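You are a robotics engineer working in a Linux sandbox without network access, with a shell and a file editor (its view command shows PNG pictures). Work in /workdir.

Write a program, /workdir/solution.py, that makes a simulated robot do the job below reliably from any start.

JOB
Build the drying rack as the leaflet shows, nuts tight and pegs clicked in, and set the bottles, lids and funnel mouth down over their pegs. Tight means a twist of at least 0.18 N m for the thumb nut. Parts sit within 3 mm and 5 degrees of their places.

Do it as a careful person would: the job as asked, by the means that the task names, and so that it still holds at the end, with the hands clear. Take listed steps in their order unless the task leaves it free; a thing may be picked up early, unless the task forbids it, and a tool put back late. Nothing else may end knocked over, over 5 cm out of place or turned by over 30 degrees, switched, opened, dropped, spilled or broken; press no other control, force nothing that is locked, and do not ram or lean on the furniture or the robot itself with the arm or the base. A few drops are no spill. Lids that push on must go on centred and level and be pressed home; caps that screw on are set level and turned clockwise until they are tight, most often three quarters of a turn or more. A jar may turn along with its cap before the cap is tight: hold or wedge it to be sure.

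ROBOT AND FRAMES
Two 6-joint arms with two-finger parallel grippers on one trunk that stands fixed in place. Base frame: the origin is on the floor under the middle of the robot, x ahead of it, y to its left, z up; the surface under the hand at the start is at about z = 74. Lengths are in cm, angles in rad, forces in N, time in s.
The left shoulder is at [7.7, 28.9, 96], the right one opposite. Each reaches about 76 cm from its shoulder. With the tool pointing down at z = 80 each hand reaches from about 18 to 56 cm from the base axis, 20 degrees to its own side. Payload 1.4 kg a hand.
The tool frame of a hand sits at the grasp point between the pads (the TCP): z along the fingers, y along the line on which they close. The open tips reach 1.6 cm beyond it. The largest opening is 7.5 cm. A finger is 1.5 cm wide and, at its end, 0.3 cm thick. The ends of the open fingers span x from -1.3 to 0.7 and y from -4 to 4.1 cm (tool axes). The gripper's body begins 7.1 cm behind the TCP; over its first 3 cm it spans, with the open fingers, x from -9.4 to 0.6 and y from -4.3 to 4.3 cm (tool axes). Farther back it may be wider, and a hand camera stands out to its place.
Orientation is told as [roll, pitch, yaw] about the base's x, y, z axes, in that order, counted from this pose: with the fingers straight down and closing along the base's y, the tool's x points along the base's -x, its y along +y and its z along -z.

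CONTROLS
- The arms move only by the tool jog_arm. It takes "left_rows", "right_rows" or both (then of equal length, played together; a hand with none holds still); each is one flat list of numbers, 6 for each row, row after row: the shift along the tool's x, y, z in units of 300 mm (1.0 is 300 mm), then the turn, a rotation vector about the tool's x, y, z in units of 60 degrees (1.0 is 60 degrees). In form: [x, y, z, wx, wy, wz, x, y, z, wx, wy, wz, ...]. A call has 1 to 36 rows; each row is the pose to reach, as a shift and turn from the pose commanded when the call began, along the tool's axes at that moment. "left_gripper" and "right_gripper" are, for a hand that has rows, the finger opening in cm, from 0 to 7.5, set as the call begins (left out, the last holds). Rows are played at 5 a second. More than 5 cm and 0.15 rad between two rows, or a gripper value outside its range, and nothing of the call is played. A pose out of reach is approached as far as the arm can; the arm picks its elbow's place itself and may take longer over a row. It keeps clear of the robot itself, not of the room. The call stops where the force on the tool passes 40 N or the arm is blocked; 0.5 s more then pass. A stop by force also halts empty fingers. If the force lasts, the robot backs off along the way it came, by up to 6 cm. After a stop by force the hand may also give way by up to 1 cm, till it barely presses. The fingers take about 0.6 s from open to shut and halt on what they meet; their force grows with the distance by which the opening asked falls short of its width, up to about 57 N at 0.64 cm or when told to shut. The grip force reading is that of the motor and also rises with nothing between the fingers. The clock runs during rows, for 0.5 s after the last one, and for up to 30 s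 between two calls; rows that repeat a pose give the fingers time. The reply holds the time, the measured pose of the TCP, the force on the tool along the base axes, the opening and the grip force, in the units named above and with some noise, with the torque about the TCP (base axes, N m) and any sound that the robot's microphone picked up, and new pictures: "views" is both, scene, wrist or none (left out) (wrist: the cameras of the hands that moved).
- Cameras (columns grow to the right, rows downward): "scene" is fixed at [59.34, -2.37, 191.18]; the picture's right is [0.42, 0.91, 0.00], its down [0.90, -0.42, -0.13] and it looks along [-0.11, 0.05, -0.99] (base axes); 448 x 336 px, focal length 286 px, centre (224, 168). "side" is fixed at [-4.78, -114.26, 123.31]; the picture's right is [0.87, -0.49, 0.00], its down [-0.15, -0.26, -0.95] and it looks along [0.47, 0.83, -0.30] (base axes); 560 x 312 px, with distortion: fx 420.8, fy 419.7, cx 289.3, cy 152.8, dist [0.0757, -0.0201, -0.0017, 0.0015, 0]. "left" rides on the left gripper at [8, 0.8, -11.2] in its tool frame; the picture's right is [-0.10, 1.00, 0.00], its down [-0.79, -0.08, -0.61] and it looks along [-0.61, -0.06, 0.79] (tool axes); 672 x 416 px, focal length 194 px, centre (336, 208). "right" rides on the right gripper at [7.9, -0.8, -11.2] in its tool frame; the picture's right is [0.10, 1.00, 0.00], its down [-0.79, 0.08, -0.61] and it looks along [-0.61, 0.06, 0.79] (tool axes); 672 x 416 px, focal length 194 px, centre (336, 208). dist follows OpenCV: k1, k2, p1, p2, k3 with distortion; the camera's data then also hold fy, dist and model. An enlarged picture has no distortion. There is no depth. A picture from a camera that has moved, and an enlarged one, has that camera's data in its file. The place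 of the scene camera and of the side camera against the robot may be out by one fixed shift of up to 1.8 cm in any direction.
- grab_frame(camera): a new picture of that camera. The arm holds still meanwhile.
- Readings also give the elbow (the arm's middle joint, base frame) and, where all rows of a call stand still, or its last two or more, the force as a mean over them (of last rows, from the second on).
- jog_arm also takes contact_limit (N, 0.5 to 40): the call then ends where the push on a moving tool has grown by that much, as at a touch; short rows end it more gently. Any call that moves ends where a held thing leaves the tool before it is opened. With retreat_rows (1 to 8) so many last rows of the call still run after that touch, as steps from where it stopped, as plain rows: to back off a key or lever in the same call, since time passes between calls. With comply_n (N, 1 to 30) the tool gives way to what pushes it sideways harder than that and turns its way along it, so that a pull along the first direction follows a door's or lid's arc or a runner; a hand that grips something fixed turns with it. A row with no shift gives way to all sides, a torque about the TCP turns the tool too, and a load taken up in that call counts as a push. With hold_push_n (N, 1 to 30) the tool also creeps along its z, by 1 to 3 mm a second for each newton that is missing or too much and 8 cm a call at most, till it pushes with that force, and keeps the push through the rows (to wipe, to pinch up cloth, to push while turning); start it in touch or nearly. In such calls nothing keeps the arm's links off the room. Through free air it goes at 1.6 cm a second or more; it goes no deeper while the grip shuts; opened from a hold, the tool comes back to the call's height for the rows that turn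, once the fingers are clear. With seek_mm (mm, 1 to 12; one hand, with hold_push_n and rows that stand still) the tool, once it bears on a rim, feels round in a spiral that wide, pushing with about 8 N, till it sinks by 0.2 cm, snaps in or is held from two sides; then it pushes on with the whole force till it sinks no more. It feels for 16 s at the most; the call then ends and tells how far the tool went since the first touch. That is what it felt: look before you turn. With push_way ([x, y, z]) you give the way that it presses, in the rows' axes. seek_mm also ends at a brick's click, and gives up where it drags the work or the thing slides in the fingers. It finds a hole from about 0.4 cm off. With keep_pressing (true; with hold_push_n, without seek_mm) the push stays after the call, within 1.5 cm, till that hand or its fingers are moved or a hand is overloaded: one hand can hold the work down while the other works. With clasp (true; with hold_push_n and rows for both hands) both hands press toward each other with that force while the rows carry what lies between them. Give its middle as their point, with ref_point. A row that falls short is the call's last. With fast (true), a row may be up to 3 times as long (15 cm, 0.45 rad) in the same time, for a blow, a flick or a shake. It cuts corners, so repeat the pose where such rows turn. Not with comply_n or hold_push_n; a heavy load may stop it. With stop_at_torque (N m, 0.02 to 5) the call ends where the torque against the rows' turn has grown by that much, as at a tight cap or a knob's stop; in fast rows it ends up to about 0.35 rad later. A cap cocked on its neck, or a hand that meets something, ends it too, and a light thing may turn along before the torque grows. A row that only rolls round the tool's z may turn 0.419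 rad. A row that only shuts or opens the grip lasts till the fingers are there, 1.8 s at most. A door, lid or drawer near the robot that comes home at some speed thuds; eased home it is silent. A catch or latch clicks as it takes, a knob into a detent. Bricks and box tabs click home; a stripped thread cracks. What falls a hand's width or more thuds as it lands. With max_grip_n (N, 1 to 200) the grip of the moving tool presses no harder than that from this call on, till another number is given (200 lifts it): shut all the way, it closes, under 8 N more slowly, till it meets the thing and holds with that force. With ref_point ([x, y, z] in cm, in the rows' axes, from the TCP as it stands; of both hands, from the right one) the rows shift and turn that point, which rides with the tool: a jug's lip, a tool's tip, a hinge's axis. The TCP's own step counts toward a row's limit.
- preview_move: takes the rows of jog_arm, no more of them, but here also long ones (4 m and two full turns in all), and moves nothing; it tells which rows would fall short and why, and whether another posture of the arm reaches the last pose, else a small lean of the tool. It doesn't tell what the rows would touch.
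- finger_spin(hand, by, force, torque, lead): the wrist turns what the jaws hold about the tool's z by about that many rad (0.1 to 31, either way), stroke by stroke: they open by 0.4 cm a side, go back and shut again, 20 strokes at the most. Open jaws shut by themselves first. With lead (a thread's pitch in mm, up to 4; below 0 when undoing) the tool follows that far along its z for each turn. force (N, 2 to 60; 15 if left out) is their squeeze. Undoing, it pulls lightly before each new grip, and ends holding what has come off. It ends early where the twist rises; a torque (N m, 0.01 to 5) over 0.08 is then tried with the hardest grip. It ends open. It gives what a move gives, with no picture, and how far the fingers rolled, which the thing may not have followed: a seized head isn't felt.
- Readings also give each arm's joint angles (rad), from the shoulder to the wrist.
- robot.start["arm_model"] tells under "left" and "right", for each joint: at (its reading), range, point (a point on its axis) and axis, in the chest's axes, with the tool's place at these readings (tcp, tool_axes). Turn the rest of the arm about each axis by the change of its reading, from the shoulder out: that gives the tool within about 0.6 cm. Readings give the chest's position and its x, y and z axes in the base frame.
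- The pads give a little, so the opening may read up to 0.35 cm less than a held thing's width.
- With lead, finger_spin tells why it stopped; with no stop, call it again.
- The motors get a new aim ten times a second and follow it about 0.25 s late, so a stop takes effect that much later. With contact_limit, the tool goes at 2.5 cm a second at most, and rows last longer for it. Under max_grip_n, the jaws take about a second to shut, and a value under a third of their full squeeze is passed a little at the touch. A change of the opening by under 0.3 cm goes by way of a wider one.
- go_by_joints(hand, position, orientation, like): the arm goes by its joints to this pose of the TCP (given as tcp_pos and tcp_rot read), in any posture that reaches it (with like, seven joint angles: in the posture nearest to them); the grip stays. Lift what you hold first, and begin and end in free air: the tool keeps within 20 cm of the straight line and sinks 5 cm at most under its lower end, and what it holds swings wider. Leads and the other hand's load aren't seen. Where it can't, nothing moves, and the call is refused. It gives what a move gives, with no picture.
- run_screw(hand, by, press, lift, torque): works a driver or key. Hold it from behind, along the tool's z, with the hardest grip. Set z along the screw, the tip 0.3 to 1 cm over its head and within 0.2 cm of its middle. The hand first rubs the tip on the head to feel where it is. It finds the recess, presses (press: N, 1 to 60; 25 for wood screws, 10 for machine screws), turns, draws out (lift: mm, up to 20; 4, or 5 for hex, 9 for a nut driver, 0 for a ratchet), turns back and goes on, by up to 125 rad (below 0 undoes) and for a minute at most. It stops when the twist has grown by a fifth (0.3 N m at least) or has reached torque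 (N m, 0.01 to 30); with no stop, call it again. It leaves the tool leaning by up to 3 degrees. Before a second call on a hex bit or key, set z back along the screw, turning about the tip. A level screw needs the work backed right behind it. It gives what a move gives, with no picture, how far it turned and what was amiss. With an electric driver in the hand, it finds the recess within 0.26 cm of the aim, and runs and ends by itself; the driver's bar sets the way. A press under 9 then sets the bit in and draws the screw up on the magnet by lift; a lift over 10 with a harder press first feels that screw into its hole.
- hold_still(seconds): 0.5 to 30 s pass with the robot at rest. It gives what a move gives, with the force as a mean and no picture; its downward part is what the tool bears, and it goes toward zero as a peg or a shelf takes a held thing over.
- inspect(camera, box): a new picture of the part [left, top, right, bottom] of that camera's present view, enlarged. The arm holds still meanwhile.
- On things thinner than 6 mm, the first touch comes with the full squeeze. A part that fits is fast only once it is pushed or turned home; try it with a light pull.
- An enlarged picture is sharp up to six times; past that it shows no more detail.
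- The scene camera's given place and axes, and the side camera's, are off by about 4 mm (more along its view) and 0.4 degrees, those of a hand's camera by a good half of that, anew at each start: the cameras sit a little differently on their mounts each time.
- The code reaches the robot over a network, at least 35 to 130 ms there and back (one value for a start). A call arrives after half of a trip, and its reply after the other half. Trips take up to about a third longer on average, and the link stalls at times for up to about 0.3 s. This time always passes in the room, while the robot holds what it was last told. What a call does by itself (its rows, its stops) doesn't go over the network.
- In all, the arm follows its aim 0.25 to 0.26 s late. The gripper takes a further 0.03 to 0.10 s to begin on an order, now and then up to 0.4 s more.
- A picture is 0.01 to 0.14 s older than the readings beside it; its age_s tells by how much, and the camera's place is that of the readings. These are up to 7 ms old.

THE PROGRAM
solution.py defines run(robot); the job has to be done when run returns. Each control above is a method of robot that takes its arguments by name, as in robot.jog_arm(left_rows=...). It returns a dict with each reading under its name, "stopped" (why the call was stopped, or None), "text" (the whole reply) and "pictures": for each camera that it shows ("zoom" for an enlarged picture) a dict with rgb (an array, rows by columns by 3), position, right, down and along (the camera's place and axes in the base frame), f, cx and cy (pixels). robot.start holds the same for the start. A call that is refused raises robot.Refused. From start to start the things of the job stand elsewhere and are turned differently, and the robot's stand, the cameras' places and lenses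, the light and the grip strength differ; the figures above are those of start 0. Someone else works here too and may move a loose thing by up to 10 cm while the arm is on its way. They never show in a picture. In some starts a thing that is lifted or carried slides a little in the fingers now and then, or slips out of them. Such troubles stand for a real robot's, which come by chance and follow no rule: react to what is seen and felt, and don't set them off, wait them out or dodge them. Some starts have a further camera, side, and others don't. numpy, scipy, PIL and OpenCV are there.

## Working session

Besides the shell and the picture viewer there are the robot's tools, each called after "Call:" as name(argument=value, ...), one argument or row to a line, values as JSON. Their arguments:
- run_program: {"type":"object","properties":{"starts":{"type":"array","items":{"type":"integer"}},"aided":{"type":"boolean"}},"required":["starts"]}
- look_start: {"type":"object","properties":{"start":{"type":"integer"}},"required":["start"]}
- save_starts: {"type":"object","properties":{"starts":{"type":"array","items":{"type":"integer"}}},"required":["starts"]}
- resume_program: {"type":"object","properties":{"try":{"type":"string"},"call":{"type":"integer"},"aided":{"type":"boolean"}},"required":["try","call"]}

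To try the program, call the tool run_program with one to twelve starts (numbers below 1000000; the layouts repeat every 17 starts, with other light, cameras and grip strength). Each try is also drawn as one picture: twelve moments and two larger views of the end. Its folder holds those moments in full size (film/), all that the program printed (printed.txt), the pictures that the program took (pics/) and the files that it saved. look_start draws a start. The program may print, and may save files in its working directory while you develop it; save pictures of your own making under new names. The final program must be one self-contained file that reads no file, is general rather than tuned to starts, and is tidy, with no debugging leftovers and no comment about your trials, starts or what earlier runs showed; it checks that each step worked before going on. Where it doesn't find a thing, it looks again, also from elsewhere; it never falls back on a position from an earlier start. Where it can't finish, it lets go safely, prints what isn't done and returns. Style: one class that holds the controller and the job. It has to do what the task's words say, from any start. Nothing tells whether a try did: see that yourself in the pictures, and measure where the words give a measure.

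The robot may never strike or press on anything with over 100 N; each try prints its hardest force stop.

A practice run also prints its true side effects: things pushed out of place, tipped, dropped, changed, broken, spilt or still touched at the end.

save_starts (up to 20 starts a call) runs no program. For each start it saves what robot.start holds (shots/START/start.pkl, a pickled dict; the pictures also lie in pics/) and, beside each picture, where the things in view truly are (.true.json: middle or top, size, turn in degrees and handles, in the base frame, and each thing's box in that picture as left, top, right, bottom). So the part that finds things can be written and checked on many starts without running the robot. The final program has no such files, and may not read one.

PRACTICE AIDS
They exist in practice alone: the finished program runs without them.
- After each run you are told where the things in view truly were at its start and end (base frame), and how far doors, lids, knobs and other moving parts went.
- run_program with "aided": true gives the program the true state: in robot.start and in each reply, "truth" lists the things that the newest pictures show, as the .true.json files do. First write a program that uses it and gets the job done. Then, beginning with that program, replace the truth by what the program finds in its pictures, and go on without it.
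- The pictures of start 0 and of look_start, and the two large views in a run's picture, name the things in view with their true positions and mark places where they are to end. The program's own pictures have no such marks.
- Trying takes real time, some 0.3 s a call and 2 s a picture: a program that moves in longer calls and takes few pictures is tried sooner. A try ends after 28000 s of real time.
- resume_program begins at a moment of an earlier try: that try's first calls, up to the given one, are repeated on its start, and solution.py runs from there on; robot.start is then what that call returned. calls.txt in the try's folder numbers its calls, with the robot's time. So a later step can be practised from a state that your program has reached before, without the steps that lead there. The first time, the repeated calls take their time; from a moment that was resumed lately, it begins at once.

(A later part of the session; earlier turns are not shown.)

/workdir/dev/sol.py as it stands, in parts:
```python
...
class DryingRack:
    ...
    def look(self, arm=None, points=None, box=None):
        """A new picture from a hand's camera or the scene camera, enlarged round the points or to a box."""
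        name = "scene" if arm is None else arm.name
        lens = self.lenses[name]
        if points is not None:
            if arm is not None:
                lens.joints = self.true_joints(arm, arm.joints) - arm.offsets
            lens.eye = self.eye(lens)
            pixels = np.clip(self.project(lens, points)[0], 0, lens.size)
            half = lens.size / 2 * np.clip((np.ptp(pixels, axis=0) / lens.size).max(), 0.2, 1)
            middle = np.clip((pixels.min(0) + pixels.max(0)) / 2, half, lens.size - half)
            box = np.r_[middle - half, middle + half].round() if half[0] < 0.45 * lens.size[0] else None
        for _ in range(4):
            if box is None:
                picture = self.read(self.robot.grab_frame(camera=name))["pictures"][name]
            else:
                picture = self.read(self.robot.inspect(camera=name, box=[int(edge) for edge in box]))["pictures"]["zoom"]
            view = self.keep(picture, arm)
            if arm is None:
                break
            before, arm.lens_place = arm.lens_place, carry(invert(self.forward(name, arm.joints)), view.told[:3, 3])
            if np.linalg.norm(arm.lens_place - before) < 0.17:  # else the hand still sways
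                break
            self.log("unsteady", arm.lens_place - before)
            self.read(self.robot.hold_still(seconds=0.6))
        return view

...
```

```bash
cd /workdir; cat src/10_head.py src/20_init.py; sed -n 60,147p src/50_find.py
```

```text
"""Builds the drying rack with two soft arms and puts the bottles, funnel and lids on it.

Lengths are in cm and angles in rad. Poses are 4 x 4 matrices in the base frame. A round part's
frame has its origin in the end that is to point down, and its z along the part.
"""
import itertools
from collections import Counter
from contextlib import suppress
from types import SimpleNamespace as Record

import cv2
import numpy as np
from numpy.linalg import inv as invert
from scipy.optimize import least_squares
from scipy.spatial import ConvexHull
from scipy.spatial.transform import Rotation

DEG = np.pi / 180
UP = np.array([0.0, 0.0, 1.0])
TABLE = 74.0
CELL = 0.25
DICE = np.random.default_rng(0).standard_normal((600, 6)) * np.linspace(0, 1.4, 600)[:, None]
GRID = np.stack(np.meshgrid(np.arange(12, 88, CELL), np.arange(-78, 78, CELL), indexing="ij"), -1)

# The arms. Joints are counted alike on both: yaw, shoulder, elbow, wrist pitch, wrist yaw, roll.
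SIDE = {"left": 1.0, "right": -1.0}
LINKS = np.array([[0, 0, 0], [2, 0, 0], [0, 0, 26.4], [24.5, 0, 6], [7.4, 0, 0], [0, 0, 0]], float)
JOINT_AXES = (2, 1, 1, 1, 2, 0)
JOINT_LOW = np.array([-1.9, -1.53, -1.06, -1.535, -1.535, -2.055])
JOINT_HIGH = np.array([1.9, 2.05, 1.48, 1.535, 1.535, 2.055])
FLANGE = np.array([[0, 0, 1, 16.63], [0, 1, 0, 0], [-1, 0, 0, -4.4], [0, 0, 0, 1]], float)
FINGERS_DOWN = np.diag([-1.0, 1.0, -1.0])
LINK_MASSES = (0.0, 1.24, 0.85, 0.46, 0.35, 0.65)  # kg
STIFFNESS = np.array([80.0, 80.0, 80.0, 20.0, 20.0, 9.0])  # N m / rad
DEAD_BAND = np.array([0.23, 0.22, 0.24, 0.38, 0.34, 0.32]) * DEG  # of an unloaded joint, from its friction
LOAD_BAND = 0.06 * DEG  # added to that per N m
FLEX = np.array([0.0, 0.05, 0.1, 0.6, 0.6, 0.0]) * DEG  # unread bending per N m
YAW_PLAY = 0.16 * DEG  # unread backlash of the first joint, to either side
BASE_TILT = np.array([0, 0, 0, 0, -0.8 * DEG, 0])
PARKED = np.array([1.15, -0.25, 0.35, 1.25, 0.0, 0.0])
# From where a hand looks the table over: ahead of and beside the pan, height, yaw outward and tilt.
STATIONS = ((-19, 44, 95, 10, 0), (-5, 38, 94, 45, 25), (1, 34, 94, 0, 25), (-6, 28, 95, -65, 15), (-5, 18, 94, -20, 25),
            (-12, 14, 94, 45, 20), (-20, 16, 96, -15, 0))
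CAMERAS = {"left": [7.96, 0.78, -11.21, -0.496, -0.548, 1.602], "right": [7.94, -0.79, -11.16, -0.533, -0.484, 1.415]}


class Failed(Exception):
    """A step of the job could not be done."""


class Mishap(Exception):
    """Something went otherwise than planned, and is worth another try."""


class DryingRack:
    """The controller and the job."""

    def __init__(self, robot):
        self.robot = robot
        self.arms = {name: self.new_arm(name) for name in SIDE}
        self.heard = ""  # the sounds of the present step
        self.scene_error = np.zeros(6)
        self.things = [Record(kind="stand", pose=np.eye(4), state="fixed")]  # a state is fixed, loose, started or placed
        self.pan = self.deck = None
        self.done = {}  # the part that each finished step put in
        self.rounds = 0  # how often the table was looked over
        self.empty_places, self.tried, self.shunned = [], [], []
        self.grasp_sets, self.lenses = {}, {}
        self.read(robot.start)
        for name, arm in self.arms.items():
            arm.command, arm.play = arm.joints.copy(), 0.0
            self.lenses[name] = self.keep(robot.start["pictures"][name], arm)
            arm.lens_place = carry(invert(self.forward(name, arm.joints)), self.lenses[name].told[:3, 3])
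        self.lenses["scene"] = self.keep(robot.start["pictures"]["scene"])

    @staticmethod
    def new_arm(name):
        """What is known of an arm before it is calibrated."""
        return Record(
            name=name, joints=np.zeros(6), held=None, camera=nudged(np.eye(4), CAMERAS[name]),
            offsets=np.zeros(6), base=np.zeros(6), mount=np.zeros(6),  # the errors of its joints, its foot and its camera
            play=0.0,  # where the first joint stands in its backlash
            drag=np.zeros(6), lean=np.zeros(6),  # each joint's learnt friction, and the way in which its command leads it
            adrift=False)  # whether a stop has left the commanded pose unknown

            first = [self.locate(thing, pose, doubt, views[:3], 2, 0.07) for pose, doubt in guesses]
            guesses = [(first[index].pose, guesses[index][1]) for index in np.argsort([-self.merit(fit) for fit in first])[:3]]
        return max((self.locate(thing, pose, doubt, views, 4, 0.07) for pose, doubt in guesses), key=self.merit)

    @staticmethod
    def merit(fit):
        """A fit's score, marked down where little of the thing is in sight."""
        return fit.score * fit.points / (fit.points + 25)

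    @staticmethod
    def flipped(kind, pose):
        """A part end for end in the same place."""
        return pose @ frame(SHAPES[kind].length * UP, turn([np.pi, 0, 0]))

    def polish(self, thing, fit, floors, views):
        """Tries whether a part fits better a little aside, or end for end."""
        if fit.pose[2, 2] > 0.7:
            doubt = spread(0.25, 0.012, 0.12, 1e-3)
            poses = [level(*(fit.pose[:2, 3] + offset[:2]), floor) for floor in floors for offset in 0.6 * circle(5)]
        else:
            doubt = spread(0.25, 0.04)
            poses = [pose @ frame(shift * UP) for pose in (fit.pose, self.flipped(thing.kind, fit.pose))
                     for shift in (-0.8, 0, 0.8)]
        return max([fit] + [self.locate(thing, pose, doubt, views, 3, 0.07) for pose in poses], key=self.merit)

    def candidate(self, kind, place, floors, usual, views):
        """The part of a kind that best fits the pictures near a place, with its merit."""
        thing = Record(kind=kind, pose=None, state="loose")
        shown = self.best_views(views, np.r_[place, floors[-1] + 1], 5)
        fit = self.try_part(thing, self.attitudes(kind, place, floors, usual), shown)
        if self.merit(fit) > 0.4 * SURE[kind]:
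            fit = self.polish(thing, fit, floors, shown)
        thing.pose, thing.merit = fit.pose, self.merit(fit) - 0.04 * (not usual) - 0.04 * (fit.pose[2, 2] < -0.7)
        thing.merit -= 0.2 * max(0.0, TABLE - 0.6 - carry(fit.pose, SHAPES[kind].corners)[:, 2].min())
        if kind == "long peg" and abs(fit.pose[2, 2]) < 0.5:  # a bare edge fits a lying peg too, but equally well further along
            slid = [self.locate(thing, fit.pose @ frame(shift * UP), spread(0.1, 0.02), shown, 2, 0.07) for shift in (-3, 3)]
            thing.merit -= max(0.0, 1.3 * max(map(self.merit, slid)) - 0.5 * thing.merit)
        self.log(kind, usual, place, fit.pose[:3, 3], fit.pose[:3, 2], len(shown), fit.points, round(self.merit(fit), 2), round(thing.merit, 2))
        return thing

    def distrust(self, thing):
        """What speaks against a part being at a place: a hand that did not find it there, or could not get at it."""
        return 0.15 * sum(kind == thing.kind and np.linalg.norm(point - thing.pose[:3, 3]) < 2
                          for kind, point in self.empty_places)

    def missing(self, kind):
        return COUNTS[kind] - sum(thing.kind == kind for thing in self.things)

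    def find_parts(self, kind, views, overviews):
        """Adds the parts of a kind that are not yet known to the known things."""
        tops, doubtful = self.relief()[0], []
        for overview, usual in itertools.product(overviews, (True, False)):
            for place in self.seeds(kind, overview)[:30 if usual else 16]:
                top = float(tops[tuple(((place - GRID[0, 0]) / CELL).round().astype(int))])
                floors = (TABLE, TABLE + 0.6) if overview is overviews[0] else (top,)
                suited = (top > TABLE + 1.5) == (len(floors) == 1) and top < TABLE + 3.2
                if self.missing(kind) and suited and not self.taken(np.r_[place, floors[0] + 1.3], 0.2):
                    thing = self.candidate(kind, place, floors, usual, views)
                    if not self.taken(carry(thing.pose, BULGES[kind] * UP), 0.0):
                        (self.things if usual and thing.merit - self.distrust(thing) > SURE[kind] else doubtful).append(thing)
        for thing in sorted(doubtful, key=lambda thing: self.distrust(thing) - thing.merit):
            free = not self.taken(carry(thing.pose, BULGES[kind] * UP), 0.0)
            if self.missing(kind) and thing.merit > 0.6 * SURE[kind] and free:
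                self.things.append(thing)

    def find_all_parts(self, views):
        enlarged = [view for view in views if view.focal > 1.5 * self.lenses[view.arm.name if view.arm else "scene"].focal]
        overviews = [self.overview(enlarged, TABLE + height) for height in (1.3, 3.6)]
        for kind in COUNTS:
            self.find_parts(kind, views, overviews)

    def obstacles(self, *left_out):
        return [(piece, thing.pose) for thing in self.things if all(thing is not other for other in left_out)
                for piece in SHAPES[thing.kind].pieces]

    @staticmethod
    def clearance(points, obstacles, far=3.0):
        """About how far each point keeps from the obstacles, up to far."""
        flat = points.reshape(-1, 3)
        least, low, high = np.full(len(flat), far), flat.min(0), flat.max(0)
        for piece, pose in obstacles:
            middle, reach = pose[:3, :3] @ piece.middle + pose[:3, 3], piece.radius + far
            if (middle > low - reach).all() and (middle < high + reach).all():
                near = np.flatnonzero(((flat - middle) ** 2).sum(1) < reach ** 2)
                local = (flat[near] - pose[:3, 3]) @ pose[:3, :3]
                least[near] = np.minimum(least[near], (local @ piece.planes[:, :3].T + piece.planes[:, 3]).max(1))
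        return least.reshape(points.shape[:-1])
```

View /workdir/runs/052_start77/film.png

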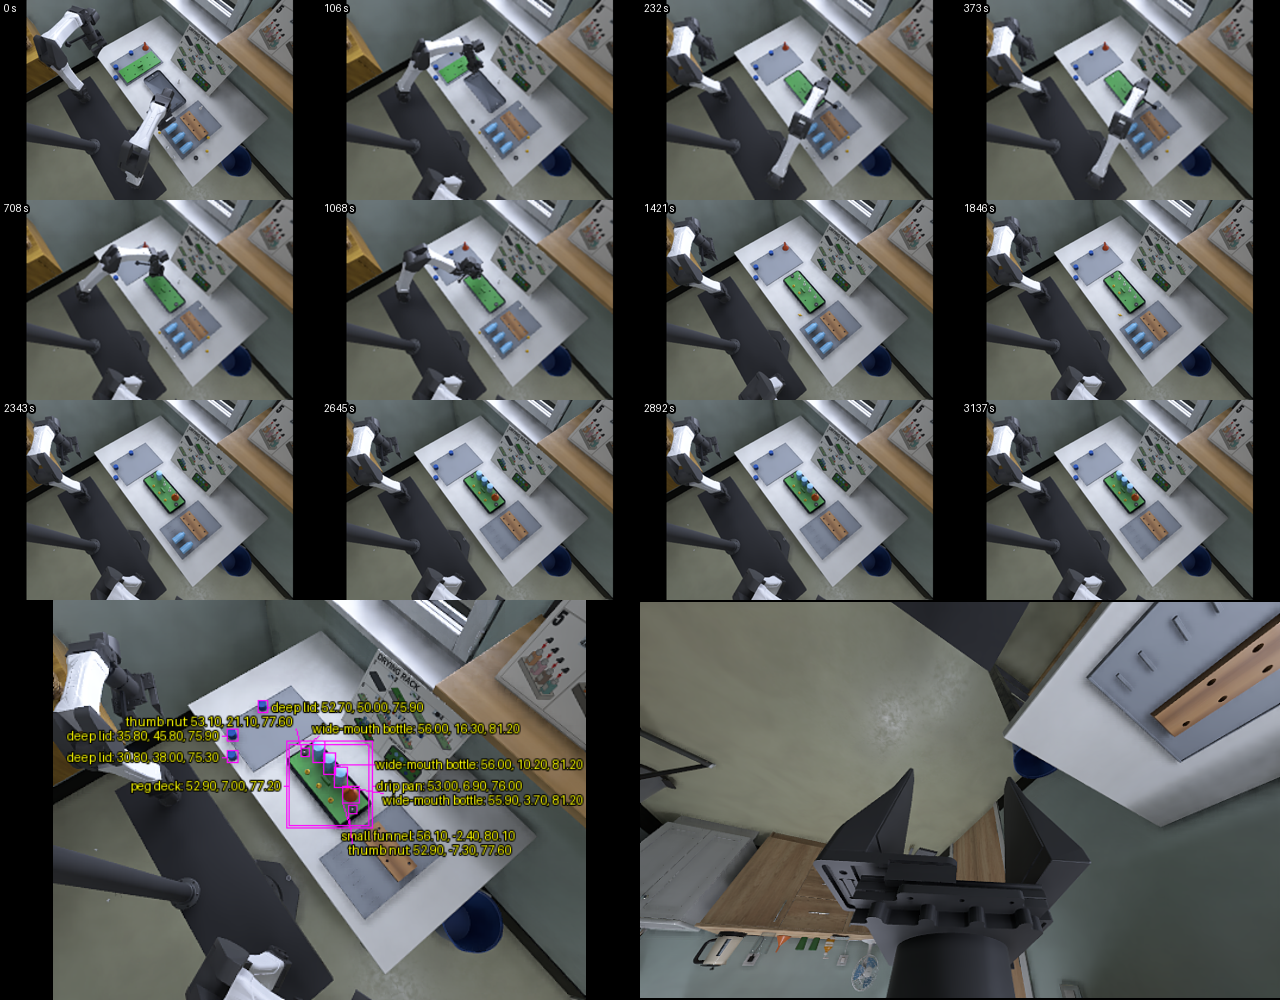

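```bash
cd /workdir/runs/052_start77; wc -l calls.txt; awk '{print}' calls.txt | sed -n '1,3p'; awk '$2+0>2330 && $2+0<2720' calls.txt | awk '{printf "%s:%s:%s ", $1,$2,$3} END {print ""}' | sed 's/jog_arm/J/g; s/grab_frame/G/g; s/inspect/I/g'; ls pics | wc -l; ls pics | tail -4; cat /workdir/src/17_shapes.py | tail -40
```

```text
2046 calls.txt
1 3.0 s jog_arm
2 6.6 s jog_arm
3 6.8 s grab_frame
1419:2331.0:s 1420:2333.2:s 1421:2338.7:s 1422:2342.5:s 1423:2342.6:s 1424:2342.7:s 1425:2342.8:s 1426:2343.0:s 1427:2343.1:s 1428:2343.2:s 1429:2343.3:s 1430:2343.4:s 1431:2343.6:s 1432:2346.8:s 1433:2347.0:s 1434:2347.1:s 1435:2347.3:s 1436:2350.5:s 1437:2350.6:s 1438:2350.7:s 1439:2350.9:s 1440:2354.1:s 1441:2354.2:s 1442:2354.3:s 1443:2354.5:s 1444:2358.1:s 1445:2358.2:s 1446:2358.3:s 1447:2358.5:s 1448:2361.8:s 1449:2361.9:s 1450:2362.0:s 1451:2362.1:s 1452:2365.8:s 1453:2365.9:s 1454:2366.0:s 1455:2366.1:s 1456:2369.8:s 1457:2369.9:s 1458:2370.0:s 1459:2370.1:s 1460:2373.8:s 1461:2377.0:s 1462:2377.1:s 1463:2377.3:s 1464:2377.4:s 1465:2380.7:s 1466:2380.8:s 1467:2380.9:s 1468:2381.0:s 1469:2384.3:s 1470:2384.4:s 1471:2384.5:s 1472:2384.7:s 1473:2388.3:s 1474:2388.4:s 1475:2388.5:s 1476:2388.7:s 1477:2391.9:s 1478:2392.0:s 1479:2392.1:s 1480:2392.3:s 1481:2395.9:s 1482:2396.0:s 1483:2396.1:s 1484:2396.3:s 1485:2399.9:s 1486:2400.1:s 1487:2400.2:s 1488:2400.3:s 1489:2404.8:s 1490:2420.3:s 1491:2420.5:s 1492:2421.6:s 1493:2423.9:s 1494:2424.0:s 1495:2425.3:s 1496:2426.3:s 1497:2427.4:s 1498:2428.4:s 1499:2429.6:s 1500:2431.1:s 1501:2431.2:s 1502:2432.5:s 1503:2433.5:s 1504:2434.7:s 1505:2434.9:s 1506:2436.4:s 1507:2439.0:s 1508:2440.1:s 1509:2442.3:s 1510:2442.4:s 1511:2448.8:s 1512:2450.8:s 1513:2452.7:s 1514:2452.8:s 1515:2452.9:s 1516:2456.5:s 1517:2456.6:s 1518:2456.8:s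 1519:2458.7:s 1520:2459.7:s 1521:2460.6:s 1522:2462.1:s 1523:2463.3:s 1524:2465.5:s 1525:2465.6:s 1526:2465.8:s 1527:2471.6:s 1528:2474.8:s 1529:2478.9:s 1530:2479.0:s 1531:2480.2:s 1532:2482.7:s 1533:2482.8:s 1534:2484.1:s 1535:2485.1:s 1536:2486.1:s 1537:2487.4:s 1538:2489.6:s 1539:2489.7:s 1540:2491.0:s 1541:2492.0:s 1542:2493.1:s 1543:2494.1:s 1544:2495.3:s 1545:2497.6:s 1546:2497.7:s 1547:2499.0:s 1548:2500.0:s 1549:2501.1:s 1550:2504.2:s 1551:2505.2:s 1552:2507.7:s 1553:2507.8:s 1554:2514.3:s 1555:2515.9:s 1556:2516.1:s 1557:2517.3:s 1558:2517.4:s 1559:2517.5:s 1560:2521.7:s 1561:2521.8:s 1562:2522.1:s 1563:2524.5:s 1564:2525.5:s 1565:2526.5:s 1566:2527.6:s 1567:2528.5:s 1568:2530.0:s 1569:2531.2:s 1570:2533.9:s 1571:2534.0:s 1572:2534.1:s 1573:2541.4:s 1574:2541.5:s 1575:2542.8:s 1576:2542.9:s 1577:2549.4:s 1578:2549.6:s 1579:2549.7:s 1580:2549.8:s 1581:2549.9:s 1582:2550.1:s 1583:2550.2:s 1584:2550.3:s 1585:2550.4:s 1586:2550.5:s 1587:2554.6:s 1588:2554.7:s 1589:2554.8:s 1590:2554.9:s 1591:2558.1:s 1592:2558.2:s 1593:2558.4:s 1594:2558.5:s 1595:2561.8:s 1596:2561.9:s 1597:2562.0:s 1598:2562.1:s 1599:2565.8:s 1600:2565.9:s 1601:2566.0:s 1602:2566.1:s 1603:2569.4:s 1604:2569.5:s 1605:2569.6:s 1606:2569.8:s 1607:2573.4:s 1608:2573.5:s 1609:2573.7:s 1610:2573.8:s 1611:2577.4:s 1612:2577.6:s 1613:2577.7:s 1614:2577.8:s 1615:2582.7:s 1616:2586.9:s 1617:2587.0:s 1618:2587.2:s 1619:2587.3:s 1620:2590.5:s 1621:2590.6:s 1622:2590.8:s 1623:2590.9:s 1624:2594.2:s 1625:2594.2:s 1626:2594.4:s 1627:2594.5:s 1628:2598.2:s 1629:2598.3:s 1630:2598.4:s 1631:2598.5:s 1632:2601.8:s 1633:2601.9:s 1634:2602.0:s 1635:2602.2:s 1636:2605.8:s 1637:2605.9:s 1638:2606.1:s 1639:2606.2:s 1640:2609.8:s 1641:2609.9:s 1642:2610.0:s 1643:2610.2:s 1644:2615.3:s 1645:2645.4:s 1646:2645.6:s 1647:2645.7:s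 1648:2645.8:s 1649:2645.9:s 1650:2646.1:s 1651:2646.2:s 1652:2646.3:s 1653:2646.4:s 1654:2649.9:s 1655:2650.0:s 1656:2650.1:s 1657:2650.2:s 1658:2653.5:s 1659:2653.6:s 1660:2653.7:s 1661:2653.9:s 1662:2657.1:s 1663:2657.2:s 1664:2657.3:s 1665:2657.4:s 1666:2661.1:s 1667:2661.2:s 1668:2661.3:s 1669:2661.4:s 1670:2664.7:s 1671:2664.8:s 1672:2664.9:s 1673:2665.0:s 1674:2668.7:s 1675:2668.8:s 1676:2668.9:s 1677:2669.0:s 1678:2672.6:s 1679:2672.8:s 1680:2672.9:s 1681:2673.0:s 1682:2677.3:s 1683:2680.7:s 1684:2680.8:s 1685:2680.9:s 1686:2681.1:s 1687:2684.3:s 1688:2684.4:s 1689:2684.5:s 1690:2684.7:s 1691:2687.9:s 1692:2688.0:s 1693:2688.1:s 1694:2688.2:s 1695:2691.9:s 1696:2692.0:s 1697:2692.1:s 1698:2692.2:s 1699:2695.5:s 1700:2695.6:s 1701:2695.7:s 1702:2695.8:s 1703:2699.5:s 1704:2699.6:s 1705:2699.7:s 1706:2699.8:s 1707:2703.5:s 1708:2703.6:s 1709:2703.7:s 1710:2703.8:s 1711:2708.5:s 
1930
998_zoom.json
998_zoom.png
999_zoom.json
999_zoom.png
                           for part, density in ((PROFILE[:4], 1.3), (PROFILE[4:], 0.5)))
CAMERA_POINTS = np.array([(x, y, z) for y in (-1.9, 0, 1.9) for x, z in
                          ((9.8, -12.1), (8.8, -10.9), (8.6, -13.2), (7.4, -11.7), (5, -11.6), (2.5, -11.6), (0, -11.6))])
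BODY_POINTS = np.vstack([skin(PALM, 2.2), skin(WRIST, 2.6), CAMERA_POINTS])
SIGHT_LINE = np.linspace([8, 0, -11.2], [0, 0, 2.5], 14)[2:-4]  # from the camera toward the fingertips
OUTPOSTS = np.vstack([PALM.corners, WRIST.corners[::2], CAMERA_POINTS[[0, 2, 7, 14, 16]]]
                     + [[(x, side * (3.75 + thick), z) for z, thick, back in PROFILE[::2] for x in (0.52, back)]
                        for side in (1, -1)])

# Where a part may be pinched: from and to which height, and its radius there.
BANDS = {"deck": [(0.1, 2.0, 0.5)], "nut": [(0.5, 1.6, 1.37)], "long peg": [(2.3, 6.4, 0.43), (1.0, 1.9, 0.95)],
         "short peg": [(2.2, 3.05, 0.42), (1.0, 1.9, 0.95)], "bottle": [(2.2, 8.6, 2.1)], "funnel": [(3.8, 6.5, 0.79)],
         "lid": [(0.0, 2.5, 1.77)]}
PAD_SPOTS = ((-0.25, 0, 0.2), (-0.1, 0, 0.7), (-0.05, 0, 1.1), (0.2, 0, 1.3), (-0.3, 0, 1.3))  # where a pinch is centred
TILTS = np.r_[np.arange(-180, -60, 15), np.arange(-60, 46, 7.5), 49, 52, 55, np.arange(60, 180, 15)] * DEG  # against a part
LEANS = {"funnel": 18 * DEG, "long peg": 6.5 * DEG}  # of a lying part's axis
WIDE, NARROW = 2.2, 1.0  # how far the fingers open beyond a part's width
STRAINED = 9.0  # the cost of a move from which another way is looked for
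REGRIP = 1.5  # the drawback of putting a part down on its way

# Screwing, pressing and setting down.
PITCH = 0.125  # of the studs' thread
NUT_REST = 0.7  # how far above the deck a nut rests before it is turned
FREE_RUN = 32.0  # how far a nut turns at least before it meets the deck
TIGHT = 0.42  # the twist in N m that a nut must resist; up to 0.15 of it is the arm's own friction
CLICK = 13  # the push that clicks in a peg as a rule
PRESSES = ((7, 0), (10, 0), (CLICK, 0), (15, 0), (15, -0.4), (15, 0.4), (19, 0), (24, 0))  # on a peg: force, and sway of its top
LAG = 9.2  # how far a command may lie beyond the tool before the robot takes the arm for blocked
COVERS = {"bottle": 5.75, "funnel": 5.75, "lid": 2.3}  # the height of the peg that a part goes over
ASTRAY = (0.16, 0.18, 0.2, 0.22, 0.25)  # seen farther from its place than this, try by try, a cover is set anew


def lying_poses(kind, place, floor, count):
    """A part lying on a floor with its middle over a place, pointing this many ways, toward the robot first."""
    form, lean, poses = SHAPES[kind], LEANS.get(kind, 0.0), []
    for yaw in np.pi + np.arange(count) * 2 * np.pi / count:
        pose = along([0, 0, 0], turn(yaw * UP) @ [np.cos(lean), 0, -np.sin(lean)])
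        pose[:3, 3] = np.r_[place - pose[:2, 2] * form.length / 2, floor - carry(pose, form.corners)[:, 2].min()]
        poses.append(pose)
    return poses
```

```bash
cd /workdir; sed -n 1,60p src/50_find.py; cat dev/off.py; cat dev/x32.py; cat dev/build.sh; cat dev/dbg.py
```

```text
    # ------------------------------------------------------------------ finding the loose parts

    def overview(self, views, height):
        """The mean over pictures, on the grid at a height, of the colours' logarithms and of pale fine detail."""
        logs, detail, count = np.zeros(GRID.shape[:2] + (3,), np.float32), 0.0, 0.0
        for view in views:
            colours, shown = self.top_view(view, height)
            flat = cv2.log(colours + 12)
            red, green, blue = cv2.split(flat)
            pale = (np.maximum(np.abs(red - green), np.abs(blue - green)) < 0.25) & (green > 4.1)
            corners = np.sqrt(np.maximum(cv2.cornerMinEigenVal(green, 7, 3), 0))
            detail = detail + shown * corners / (corners + 0.03) * cv2.blur(pale.astype(np.float32), (5, 5))
            logs, count = logs + flat * shown[..., None], count + shown
        logs = (logs + 0.01 * np.median(logs[count > 0] / count[count > 0, None], axis=0)) / (count[..., None] + 0.01)
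        return logs.astype(np.float32), detail / (count + 0.4), count

    @staticmethod
    def seeds(kind, overview):
        """The places that look most like a part of this kind, best first."""
        logs, detail, count = overview
        form = SHAPES[kind]
        if form.tint.any():
            tint = logs @ form.tint.astype(np.float32)
            reach = int(max(form.radius, form.length / 2) / CELL + 5)
            around = cv2.morphologyEx(cv2.blur(tint, (3, 3)), cv2.MORPH_OPEN, np.ones((2 * reach + 1,) * 2, np.uint8))
            evidence = cv2.GaussianBlur(tint - around, (0, 0), 0.6 * max(form.radius, form.length / 3) / CELL) * (count > 0)
        else:
            evidence = cv2.GaussianBlur(detail, (0, 0), 2.0)
        return [GRID[row, column] for row, column in peaks(evidence, 5, 60, 0.25)]

    def taken(self, point, margin):
        """Whether a point lies in a known thing, or this near to one."""
        return self.clearance(point[None], self.obstacles())[0] < margin

    @staticmethod
    def attitudes(kind, place, floors, usual):
        """The usual or the other ways in which a part may rest with its bulge over a place, with their doubts."""
        form, steady = SHAPES[kind], spread(0.7, 0.012, 0.15, 1e-3)
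        lying = [(pose @ frame((form.length / 2 - BULGES[kind]) * UP), spread(0.6, 0.06, 0.3, 0.15))
                 for pose in lying_poses(kind, place, np.mean(floors), 12)]
        upright = [(level(*place, floor), steady) for floor in floors]
        upturned = [(along(np.r_[place, floor + form.length], -UP), steady) for floor in floors
                    if kind in ("nut", "lid", "bottle")]
        if kind == "bottle":
            return lying[:1] if usual else upright + upturned + lying[1:]
        return upright if usual else lying + upturned

    def best_views(self, views, point, count, thing=None):
        """The pictures that show a point sharpest, one from each camera pose."""
        chosen, points = {}, point + 1.2 * circle(6) + 1.2 * UP
        for view in sorted(views, key=lambda view: np.linalg.norm(view.eye[:3, 3] - point) / view.focal):
            place = view.eye[:3, 3].round().tobytes()
            if place not in chosen and len(chosen) < count and self.covered(view, points, thing).mean() < 0.4:
                chosen[place] = view
        return list(chosen.values())

    def try_part(self, thing, guesses, views):
        """The best fit of a part from several guesses with their doubts."""
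        if len(guesses) > 2:
            first = [self.locate(thing, pose, doubt, views[:3], 2, 0.07) for pose, doubt in guesses]
# offline helpers
import sys,importlib,pickle,time
sys.path.insert(0,'/workdir/dev')
import numpy as np,cv2
from sol import *
import sol,data
np.set_printoptions(precision=2,suppress=True,linewidth=200)
KIND={'drip pan':'pan','peg deck':'deck','wide-mouth bottle':'bottle','deep lid':'lid','small funnel':'funnel','thumb nut':'nut','long peg':'long peg','short peg':'short peg'}
class Fake:
    Refused=Exception
    def __init__(s,start): s.start=pickle.load(open(f'/workdir/shots/{start%17}/start.pkl','rb'))
def rack(start,run='008'):
    s=DryingRack(Fake(start));truth,d=data.load(start,run);views=[]
    for tag,cam,p,j in d:
        a=s.arms.get(cam)
        if a: a.joints,a.play,a.gap=j
        v=s.keep(p,a);v.tag=tag;v.cam=cam;views.append(v)
    return s,truth,views
def tpose(t):
    k=KIND[t['name']];c=np.array(t['centre'],float)
    if k=='pan': return level(c[0],c[1],74,t['yaw']*DEG)
    if k=='deck': return level(c[0],c[1],c[2]-.4,t['yaw']*DEG)
    if k=='bottle': return along(c+[4.4,0,0],[-1,0,0])
    return level(c[0],c[1],c[2]-SHAPES[k].length/2)
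def sig(*a): return np.diag(np.square(np.array(a,float))+1e-8)
def draw(s,view,items,scale=1,crop=None):
    im=view.rgb.copy()
    if scale!=1: im=cv2.resize(im,None,fx=scale,fy=scale,interpolation=cv2.INTER_CUBIC)
    allp=[]
    for th,pose in items:
        P=s.outline(SHAPES[th.kind],pose,view)[0];P=P[~s.covered(view,P,th)]
        for u in s.project(view,P)[0]:
            allp.append(u*scale);cv2.circle(im,tuple(np.rint((u*scale-.5)*16).astype(int)),12,(255,0,255),-1,cv2.LINE_AA,4)
    if crop and allp:
        c=(np.min(allp,0)+np.max(allp,0))/2;h=max(np.ptp(allp,axis=0).max()/2*1.25,20)
        im=cv2.resize(cv2.getRectSubPix(im,(int(2*h),int(2*h)),tuple(c)),(crop,crop),interpolation=cv2.INTER_AREA)
    return im
def stations(V): return [V[:9]]+[V[i:i+3] for i in range(9,len(V),3)]
def calib(s,V,log=False):
    St=stations(V)
    for k in LANDMARK_HEIGHTS:
        t=s.find_landmark(k,St[0])
        if t: s.things.append(t)
        elif log: print('not found',k)
    for sh,sp in ((1,2.5*DEG),(.3,.4*DEG)):
        S=[]
        for st in St: S+=s.sight_landmarks(st,*((sh,sp) if st[0].arm else (.3,.003)))
        m=s.calibrate(S)
        for v in V: v.eye=s.eye(v)
    return S,m
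def cal(st):
    s,truth,V=rack(st);s.scene_error,A,s.things=pickle.load(open(f'/workdir/dev/cal/{st}.pkl','rb'))
    for a,x in zip(s.arms.values(),A): a.offsets,a.base,a.mount=x
    for v in V: v.eye=s.eye(v)
    T={t['name']:t for t in truth};s.fix=s.things[0].pose@invert(tpose(T['drip pan']))
    return s,truth,V
ALL=(0,1,2,3,5,6,8,10,12,13,15,16)
def dbg(path):
    d=pickle.load(open('/workdir/runs/'+path+'.pkl','rb'));s=DryingRack(Fake(0))
    v=Record(**d['view']);v.rgb=cv2.imdecode(d['rgb'],1);v.arm=d['arm'] and s.arms[d['arm']]
    v.hands=list(zip([FINGER[0],FINGER[0],FINGER[1],FINGER[1],PALM,WRIST]*2,d['hands']))
    s.things=[Record(kind=k,pose=p) for k,p in d['things']];t=Record(kind=d['kind'],pose=d['guess']);s.things.append(t)
    return s,t,v,d
def fixtrays(s):
    for t,k in zip([t for t in s.things if t.kind=='tray'],('deck tray','block tray')): t.kind=k
def state(path):
    s=DryingRack(Fake(0));s.__dict__.update(pickle.load(open('/workdir/runs/'+path,'rb')));fixtrays(s);return s
def survey(run):
    s=state(run+'/state_survey.pkl');s.arms,s.scene_error,s.things,V=pickle.load(open('/workdir/runs/'+run+'/survey.pkl','rb'))
    s.pan=s.things[1];fixtrays(s)
    for v in V: v.rgb=cv2.imdecode(v.rgb,1)
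    return s,V
DryingRack.log=lambda s,*a:None
DryingRack.show=lambda s,*a:None
from off import *
import glob,truth051,time
def load(R):
    f=sorted(glob.glob(f'/workdir/runs/{R}/stock*.pkl'),key=lambda p:int(p.split('stock')[-1][:-4]))[-1]
    s=state(R+'/state_'+f.split('/')[-1]);s.arms,s.scene_error,s.things,V=pickle.load(open(f,'rb'))
    s.pan=s.things[1];s.deck=next(t for t in s.things if t.kind=='deck')
    for v in V: v.rgb=cv2.imdecode(v.rgb,1)
    return s,V
E=[]
for st in truth051.T:
    s,V=load(f'051_start{st}');t0=time.time();good=[]
    for g in stations(V)[1:]:
        deck=s.deck
        doubt=swung(spread(.3,.012),g[0].eye,deck.pose)
        fit=s.locate(deck,deck.pose,doubt,g,5,riders=s.riders(deck))
        if s.merit(fit)>.35 and fit.points>150:
            for v in g: v.eye=deck.pose@invert(fit.pose)@v.eye
            good+=g[1:]
    o=truth051.offsets(st)[0];out=[]
    for k,hole in enumerate(LONG_HOLES+SHORT_HOLES):
        goal=s.deck.pose@frame(hole)
        th=min((t for t in s.things if t.kind in COVERS),key=lambda t:np.linalg.norm((t.pose-goal)[:2,3]))
        f=s.locate(th,goal,spread(.2,.002,.02),good,5,.03,.4);out.append((f.pose-goal)[:2,3])
    out=np.array(out);E.append(out-o)
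    print(st,len(good)//2,np.linalg.norm(out,axis=1),np.linalg.norm(o,axis=1),(out-o).ravel(),round(time.time()-t0,1),flush=True)
E=np.array(E);print(E.mean(0).T,E.std(0).T,sep='\n')
#!/bin/bash
# usage: build.sh [tail.py ... | final]  -> /workdir/solution.py ; always writes dev/sol.py (no tail)
cd /workdir; cat src/[0-9]*.py > dev/sol.py
if [ -n "$1" ]; then if [ "$1" = final ]; then python3 dev/strip.py && cp dev/final.py solution.py; else cat dev/sol.py "$@" > solution.py; fi; fi
python3 -m py_compile dev/sol.py


import sys,pickle,time,traceback,os
np.set_printoptions(precision=2,suppress=True,linewidth=200)
class Counting:
    def __init__(s,r): s.r=r;s.n=0;s.cap=2700;s.start=r.start;s.Refused=r.Refused
    def __getattr__(s,k):
        f=getattr(s.r,k)
        def g(**a):
            s.n+=1;r=f(**a)
            if r.get('time_s',0)>s.cap: raise SystemError('dev time cap')
            return r
        return g
class Dev(DryingRack):
    shown=0
    def log(s,*w):
        print(f"[{s.reply.get('time_s',0):.0f}s #{s.robot.n}]",*[round(float(x),3) if isinstance(x,(float,np.floating)) else ' '.join(str(x).split()) for x in w],file=s.out,flush=True)
    def show(s,view,thing,fit,tag):
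        s.shown+=1;old=thing.pose
        s.log(f'  ({s.shown})',tag,thing.kind,'score',round(fit.score,2),fit.points,'moved',difference(fit.pose,old)*[1,1,1,57,57,57] if old is not None else '')
        im=view.rgb.copy();P=s.outline(SHAPES[thing.kind],fit.pose,view)[0];P=P[~s.covered(view,P,thing)]
        for u in s.project(view,P)[0]: cv2.circle(im,tuple(np.rint((u-.5)*16).astype(int)),14,(255,0,255),-1,cv2.LINE_AA,4)
        cv2.putText(im,f'{s.shown} {tag} {fit.score:.2f}',(4,18),0,.6,(255,255,0),2)
        os.makedirs('dbg',exist_ok=True);cv2.imwrite(f'dbg/{s.shown:03d}.jpg',im[...,::-1])
        d=lambda x:{k:v for k,v in vars(x).items() if k not in('arm','rgb','hands')}
        pickle.dump(dict(view=d(view),rgb=cv2.imencode('.png',view.rgb)[1],hands=[p for _,p in view.hands],arm=view.arm and view.arm.name,kind=thing.kind,tag=tag,guess=old,pose=fit.pose,score=fit.score,things=[(t.kind,t.pose) for t in s.things if t is not thing]),open(f'dbg/{s.shown:03d}.pkl','wb'))
    def read(s,reply):
        if 'time_s' in reply: s.reply=reply
        return super().read(reply)
    def save(s,name,views=None):
        if views:
            for v in views: v.rgb=cv2.imencode('.png',v.rgb)[1]
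            pickle.dump((s.arms,s.scene_error,s.things,views),open(name+'.pkl','wb'))
        pickle.dump({k:v for k,v in vars(s).items() if k not in('robot','out','reply','grasp_sets')},open(f'state_{name}.pkl','wb'));s.log('SAVED',name,'call',s.robot.n)
def start(robot,state=None):
    robot=Counting(robot)
    if state:
        s=Dev.__new__(Dev);s.__dict__.update(pickle.load(open(state,'rb')));s.robot=robot;s.grasp_sets={};s.reply=robot.start;s.heard='';[s.__dict__.setdefault(k,v) for k,v in dict(empty_places=[],tried=[],shunned=[],done={},rounds=1).items()];[a.__dict__.setdefault('drag',np.zeros(6)) for a in s.arms.values()];s.deck=next(t for t in s.things if t.kind=='deck')
    else: s=Dev(robot)
    s.out=open('out.txt','w');return s
def steps(s): s.work()
def run(robot):
    s=None
    try: s=begin(robot);steps(s)
    except Exception: traceback.print_exc(file=s.out if s else sys.stdout)
    if s: s.log('END');s.out.close()
def begin(robot): return start(robot)
def resume(robot,*paths):
    # picks the saved state whose joints match the robot's
    def miss(p):
        A=pickle.load(open('/workdir/runs/'+p+'.pkl','rb'))['arms']
        return sum(np.linalg.norm(DryingRack.joint_frames(n,a.joints)[-1][:3,3]-robot.start.get(n+'_tcp_pos',0)) for n,a in A.items())
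    return start(robot,'/workdir/runs/'+min(paths,key=miss)+'.pkl')
```

```bash
cd /workdir/runs/052_start77; awk '$1>=1380 && $1<=1600 {printf "%s:%s:%s ", $1,$2,$4} END {print ""}' calls.txt | sed 's/jog_arm/J/g; s/grab_frame/G/g; s/inspect/I/g'; ls pics/*.png | sed 's/.*\///' | sort -n | awk -F_ '$1>=1420 && $1<=1680' | tr '\n' ' '; ls pics/*.png | sed 's/.*\///' | sort -n | tail -3; grep -n "SURE\s*=\|CLOSE\s*=\|^STEPS" -A2 /workdir/src/17_shapes.py
```

```text
1380:2280.0:J 1381:2281.6:J 1382:2281.7:G 1383:2281.8:I 1384:2285.6:J 1385:2285.7:G 1386:2285.8:I 1387:2287.9:J 1388:2289.0:J 1389:2290.1:J 1390:2291.1:J 1391:2291.9:J 1392:2293.4:J 1393:2294.7:J 1394:2297.5:J 1395:2297.6:G 1396:2297.7:I 1397:2304.2:J 1398:2309.2:J 1399:2309.4:I 1400:2310.3:J 1401:2312.6:J 1402:2312.7:I 1403:2314.1:J 1404:2315.2:J 1405:2316.2:J 1406:2317.2:J 1407:2318.4:J 1408:2320.1:J 1409:2320.2:I 1410:2321.3:J 1411:2322.3:J 1412:2323.8:J 1413:2323.9:I 1414:2325.2:J 1415:2326.2:J 1416:2327.2:J 1417:2328.2:J 1418:2329.3:J 1419:2331.0:J 1420:2333.2:J 1421:2338.7:J 1422:2342.5:J 1423:2342.6:G 1424:2342.7:I 1425:2342.8:I 1426:2343.0:I 1427:2343.1:I 1428:2343.2:I 1429:2343.3:I 1430:2343.4:I 1431:2343.6:I 1432:2346.8:J 1433:2347.0:G 1434:2347.1:I 1435:2347.3:I 1436:2350.5:J 1437:2350.6:G 1438:2350.7:I 1439:2350.9:I 1440:2354.1:J 1441:2354.2:G 1442:2354.3:I 1443:2354.5:I 1444:2358.1:J 1445:2358.2:G 1446:2358.3:I 1447:2358.5:I 1448:2361.8:J 1449:2361.9:G 1450:2362.0:I 1451:2362.1:I 1452:2365.8:J 1453:2365.9:G 1454:2366.0:I 1455:2366.1:I 1456:2369.8:J 1457:2369.9:G 1458:2370.0:I 1459:2370.1:I 1460:2373.8:J 1461:2377.0:J 1462:2377.1:G 1463:2377.3:I 1464:2377.4:I 1465:2380.7:J 1466:2380.8:G 1467:2380.9:I 1468:2381.0:I 1469:2384.3:J 1470:2384.4:G 1471:2384.5:I 1472:2384.7:I 1473:2388.3:J 1474:2388.4:G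 1475:2388.5:I 1476:2388.7:I 1477:2391.9:J 1478:2392.0:G 1479:2392.1:I 1480:2392.3:I 1481:2395.9:J 1482:2396.0:G 1483:2396.1:I 1484:2396.3:I 1485:2399.9:J 1486:2400.1:G 1487:2400.2:I 1488:2400.3:I 1489:2404.8:J 1490:2420.3:J 1491:2420.5:I 1492:2421.6:J 1493:2423.9:J 1494:2424.0:I 1495:2425.3:J 1496:2426.3:J 1497:2427.4:J 1498:2428.4:J 1499:2429.6:J 1500:2431.1:J 1501:2431.2:I 1502:2432.5:J 1503:2433.5:J 1504:2434.7:J 1505:2434.9:I 1506:2436.4:J 1507:2439.0:J 1508:2440.1:J 1509:2442.3:J 1510:2442.4:I 1511:2448.8:J 1512:2450.8:J 1513:2452.7:J 1514:2452.8:G 1515:2452.9:I 1516:2456.5:J 1517:2456.6:G 1518:2456.8:I 1519:2458.7:J 1520:2459.7:J 1521:2460.6:J 1522:2462.1:J 1523:2463.3:J 1524:2465.5:J 1525:2465.6:G 1526:2465.8:I 1527:2471.6:J 1528:2474.8:J 1529:2478.9:J 1530:2479.0:I 1531:2480.2:J 1532:2482.7:J 1533:2482.8:I 1534:2484.1:J 1535:2485.1:J 1536:2486.1:J 1537:2487.4:J 1538:2489.6:J 1539:2489.7:I 1540:2491.0:J 1541:2492.0:J 1542:2493.1:J 1543:2494.1:J 1544:2495.3:J 1545:2497.6:J 1546:2497.7:I 1547:2499.0:J 1548:2500.0:J 1549:2501.1:J 1550:2504.2:J 1551:2505.2:J 1552:2507.7:J 1553:2507.8:I 1554:2514.3:J 1555:2515.9:J 1556:2516.1:G 1557:2517.3:hold_still 1558:2517.4:G 1559:2517.5:I 1560:2521.7:J 1561:2521.8:G 1562:2522.1:I 1563:2524.5:J 1564:2525.5:J 1565:2526.5:J 1566:2527.6:J 1567:2528.5:J 1568:2530.0:J 1569:2531.2:J 1570:2533.9:J 1571:2534.0:G 1572:2534.1:I 1573:2541.4:J 1574:2541.5:I 1575:2542.8:hold_still 1576:2542.9:I 1577:2549.4:J 1578:2549.6:G 1579:2549.7:I 1580:2549.8:I 1581:2549.9:I 1582:2550.1:I 1583:2550.2:I 1584:2550.3:I 1585:2550.4:I 1586:2550.5:I 1587:2554.6:J 1588:2554.7:G 1589:2554.8:I 1590:2554.9:I 1591:2558.1:J 1592:2558.2:G 1593:2558.4:I 1594:2558.5:I 1595:2561.8:J 1596:2561.9:G 1597:2562.0:I 1598:2562.1:I 1599:2565.8:J 1600:2565.9:G 
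1428_left.png 1429_zoom.png 1431_zoom.png 1434_zoom.png 1439_zoom.png 1442_left.png 1443_zoom.png 1445_left.png 1446_zoom.png 1455_left.png 1456_zoom.png 1459_zoom.png 1462_zoom.png 1470_zoom.png 1474_zoom.png 1484_scene.png 1485_zoom.png 1486_zoom.png 1487_zoom.png 1488_zoom.png 1489_zoom.png 1490_zoom.png 1491_zoom.png 1492_zoom.png 1494_left.png 1495_zoom.png 1496_zoom.png 1498_left.png 1499_zoom.png 1500_zoom.png 1502_left.png 1503_zoom.png 1504_zoom.png 1506_left.png 1507_zoom.png 1508_zoom.png 1510_left.png 1511_zoom.png 1512_zoom.png 1514_left.png 1515_zoom.png 1516_zoom.png 1518_left.png 1519_zoom.png 1520_zoom.png 1523_right.png 1524_zoom.png 1525_zoom.png 1527_right.png 1528_zoom.png 1529_zoom.png 1531_right.png 1532_zoom.png 1533_zoom.png 1535_right.png 1536_zoom.png 1537_zoom.png 1539_right.png 1540_zoom.png 1541_zoom.png 1543_right.png 1544_zoom.png 1545_zoom.png 1547_right.png 1548_zoom.png 1549_zoom.png 1552_zoom.png 1555_zoom.png 1562_zoom.png 1566_zoom.png 1571_zoom.png 1575_left.png 1576_zoom.png 1578_left.png 1579_zoom.png 1586_left.png 1587_zoom.png 1592_zoom.png 1595_zoom.png 1601_zoom.png 1608_zoom.png 1615_zoom.png 1618_right.png 1620_right.png 1621_zoom.png 1623_right.png 1624_zoom.png 1633_right.png 1634_zoom.png 1636_zoom.png 1638_zoom.png 1640_scene.png 1641_zoom.png 1642_zoom.png 1643_zoom.png 1644_zoom.png 1645_zoom.png 1646_zoom.png 1647_zoom.png 1648_zoom.png 1650_left.png 1651_zoom.png 1652_zoom.png 1654_left.png 1655_zoom.png 1656_zoom.png 1658_left.png 1659_zoom.png 1660_zoom.png 1662_left.png 1663_zoom.png 1664_zoom.png 1666_left.png 1667_zoom.png 1668_zoom.png 1670_left.png 1671_zoom.png 1672_zoom.png 1674_left.png 1675_zoom.png 1676_zoom.png 1679_right.png 1680_zoom.png 2105_right.png
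2106_zoom.png
2107_zoom.png
63:STEPS = ([("deck", (0, 0, 0))] + [("nut", hole) for hole in STUD_HOLES] + [("long peg", hole) for hole in LONG_HOLES]
64-         + [("short peg", hole) for hole in SHORT_HOLES] + [("funnel", LONG_HOLES[3])]
65-         + [("bottle", hole) for hole in LONG_HOLES[:3]] + [("lid", hole) for hole in SHORT_HOLES])
--
70:SURE = {"funnel": 0.33, "lid": 0.35, "bottle": 0.35, "nut": 0.35, "short peg": 0.4, "long peg": 0.3}
71:CLOSE = {"deck": 0.4, "funnel": 0.3, "lid": 0.3, "bottle": 0.25, "nut": 0.3, "short peg": 0.27, "long peg": 0.2}
72-
73-# The things' shapes, each made of convex pieces.
```

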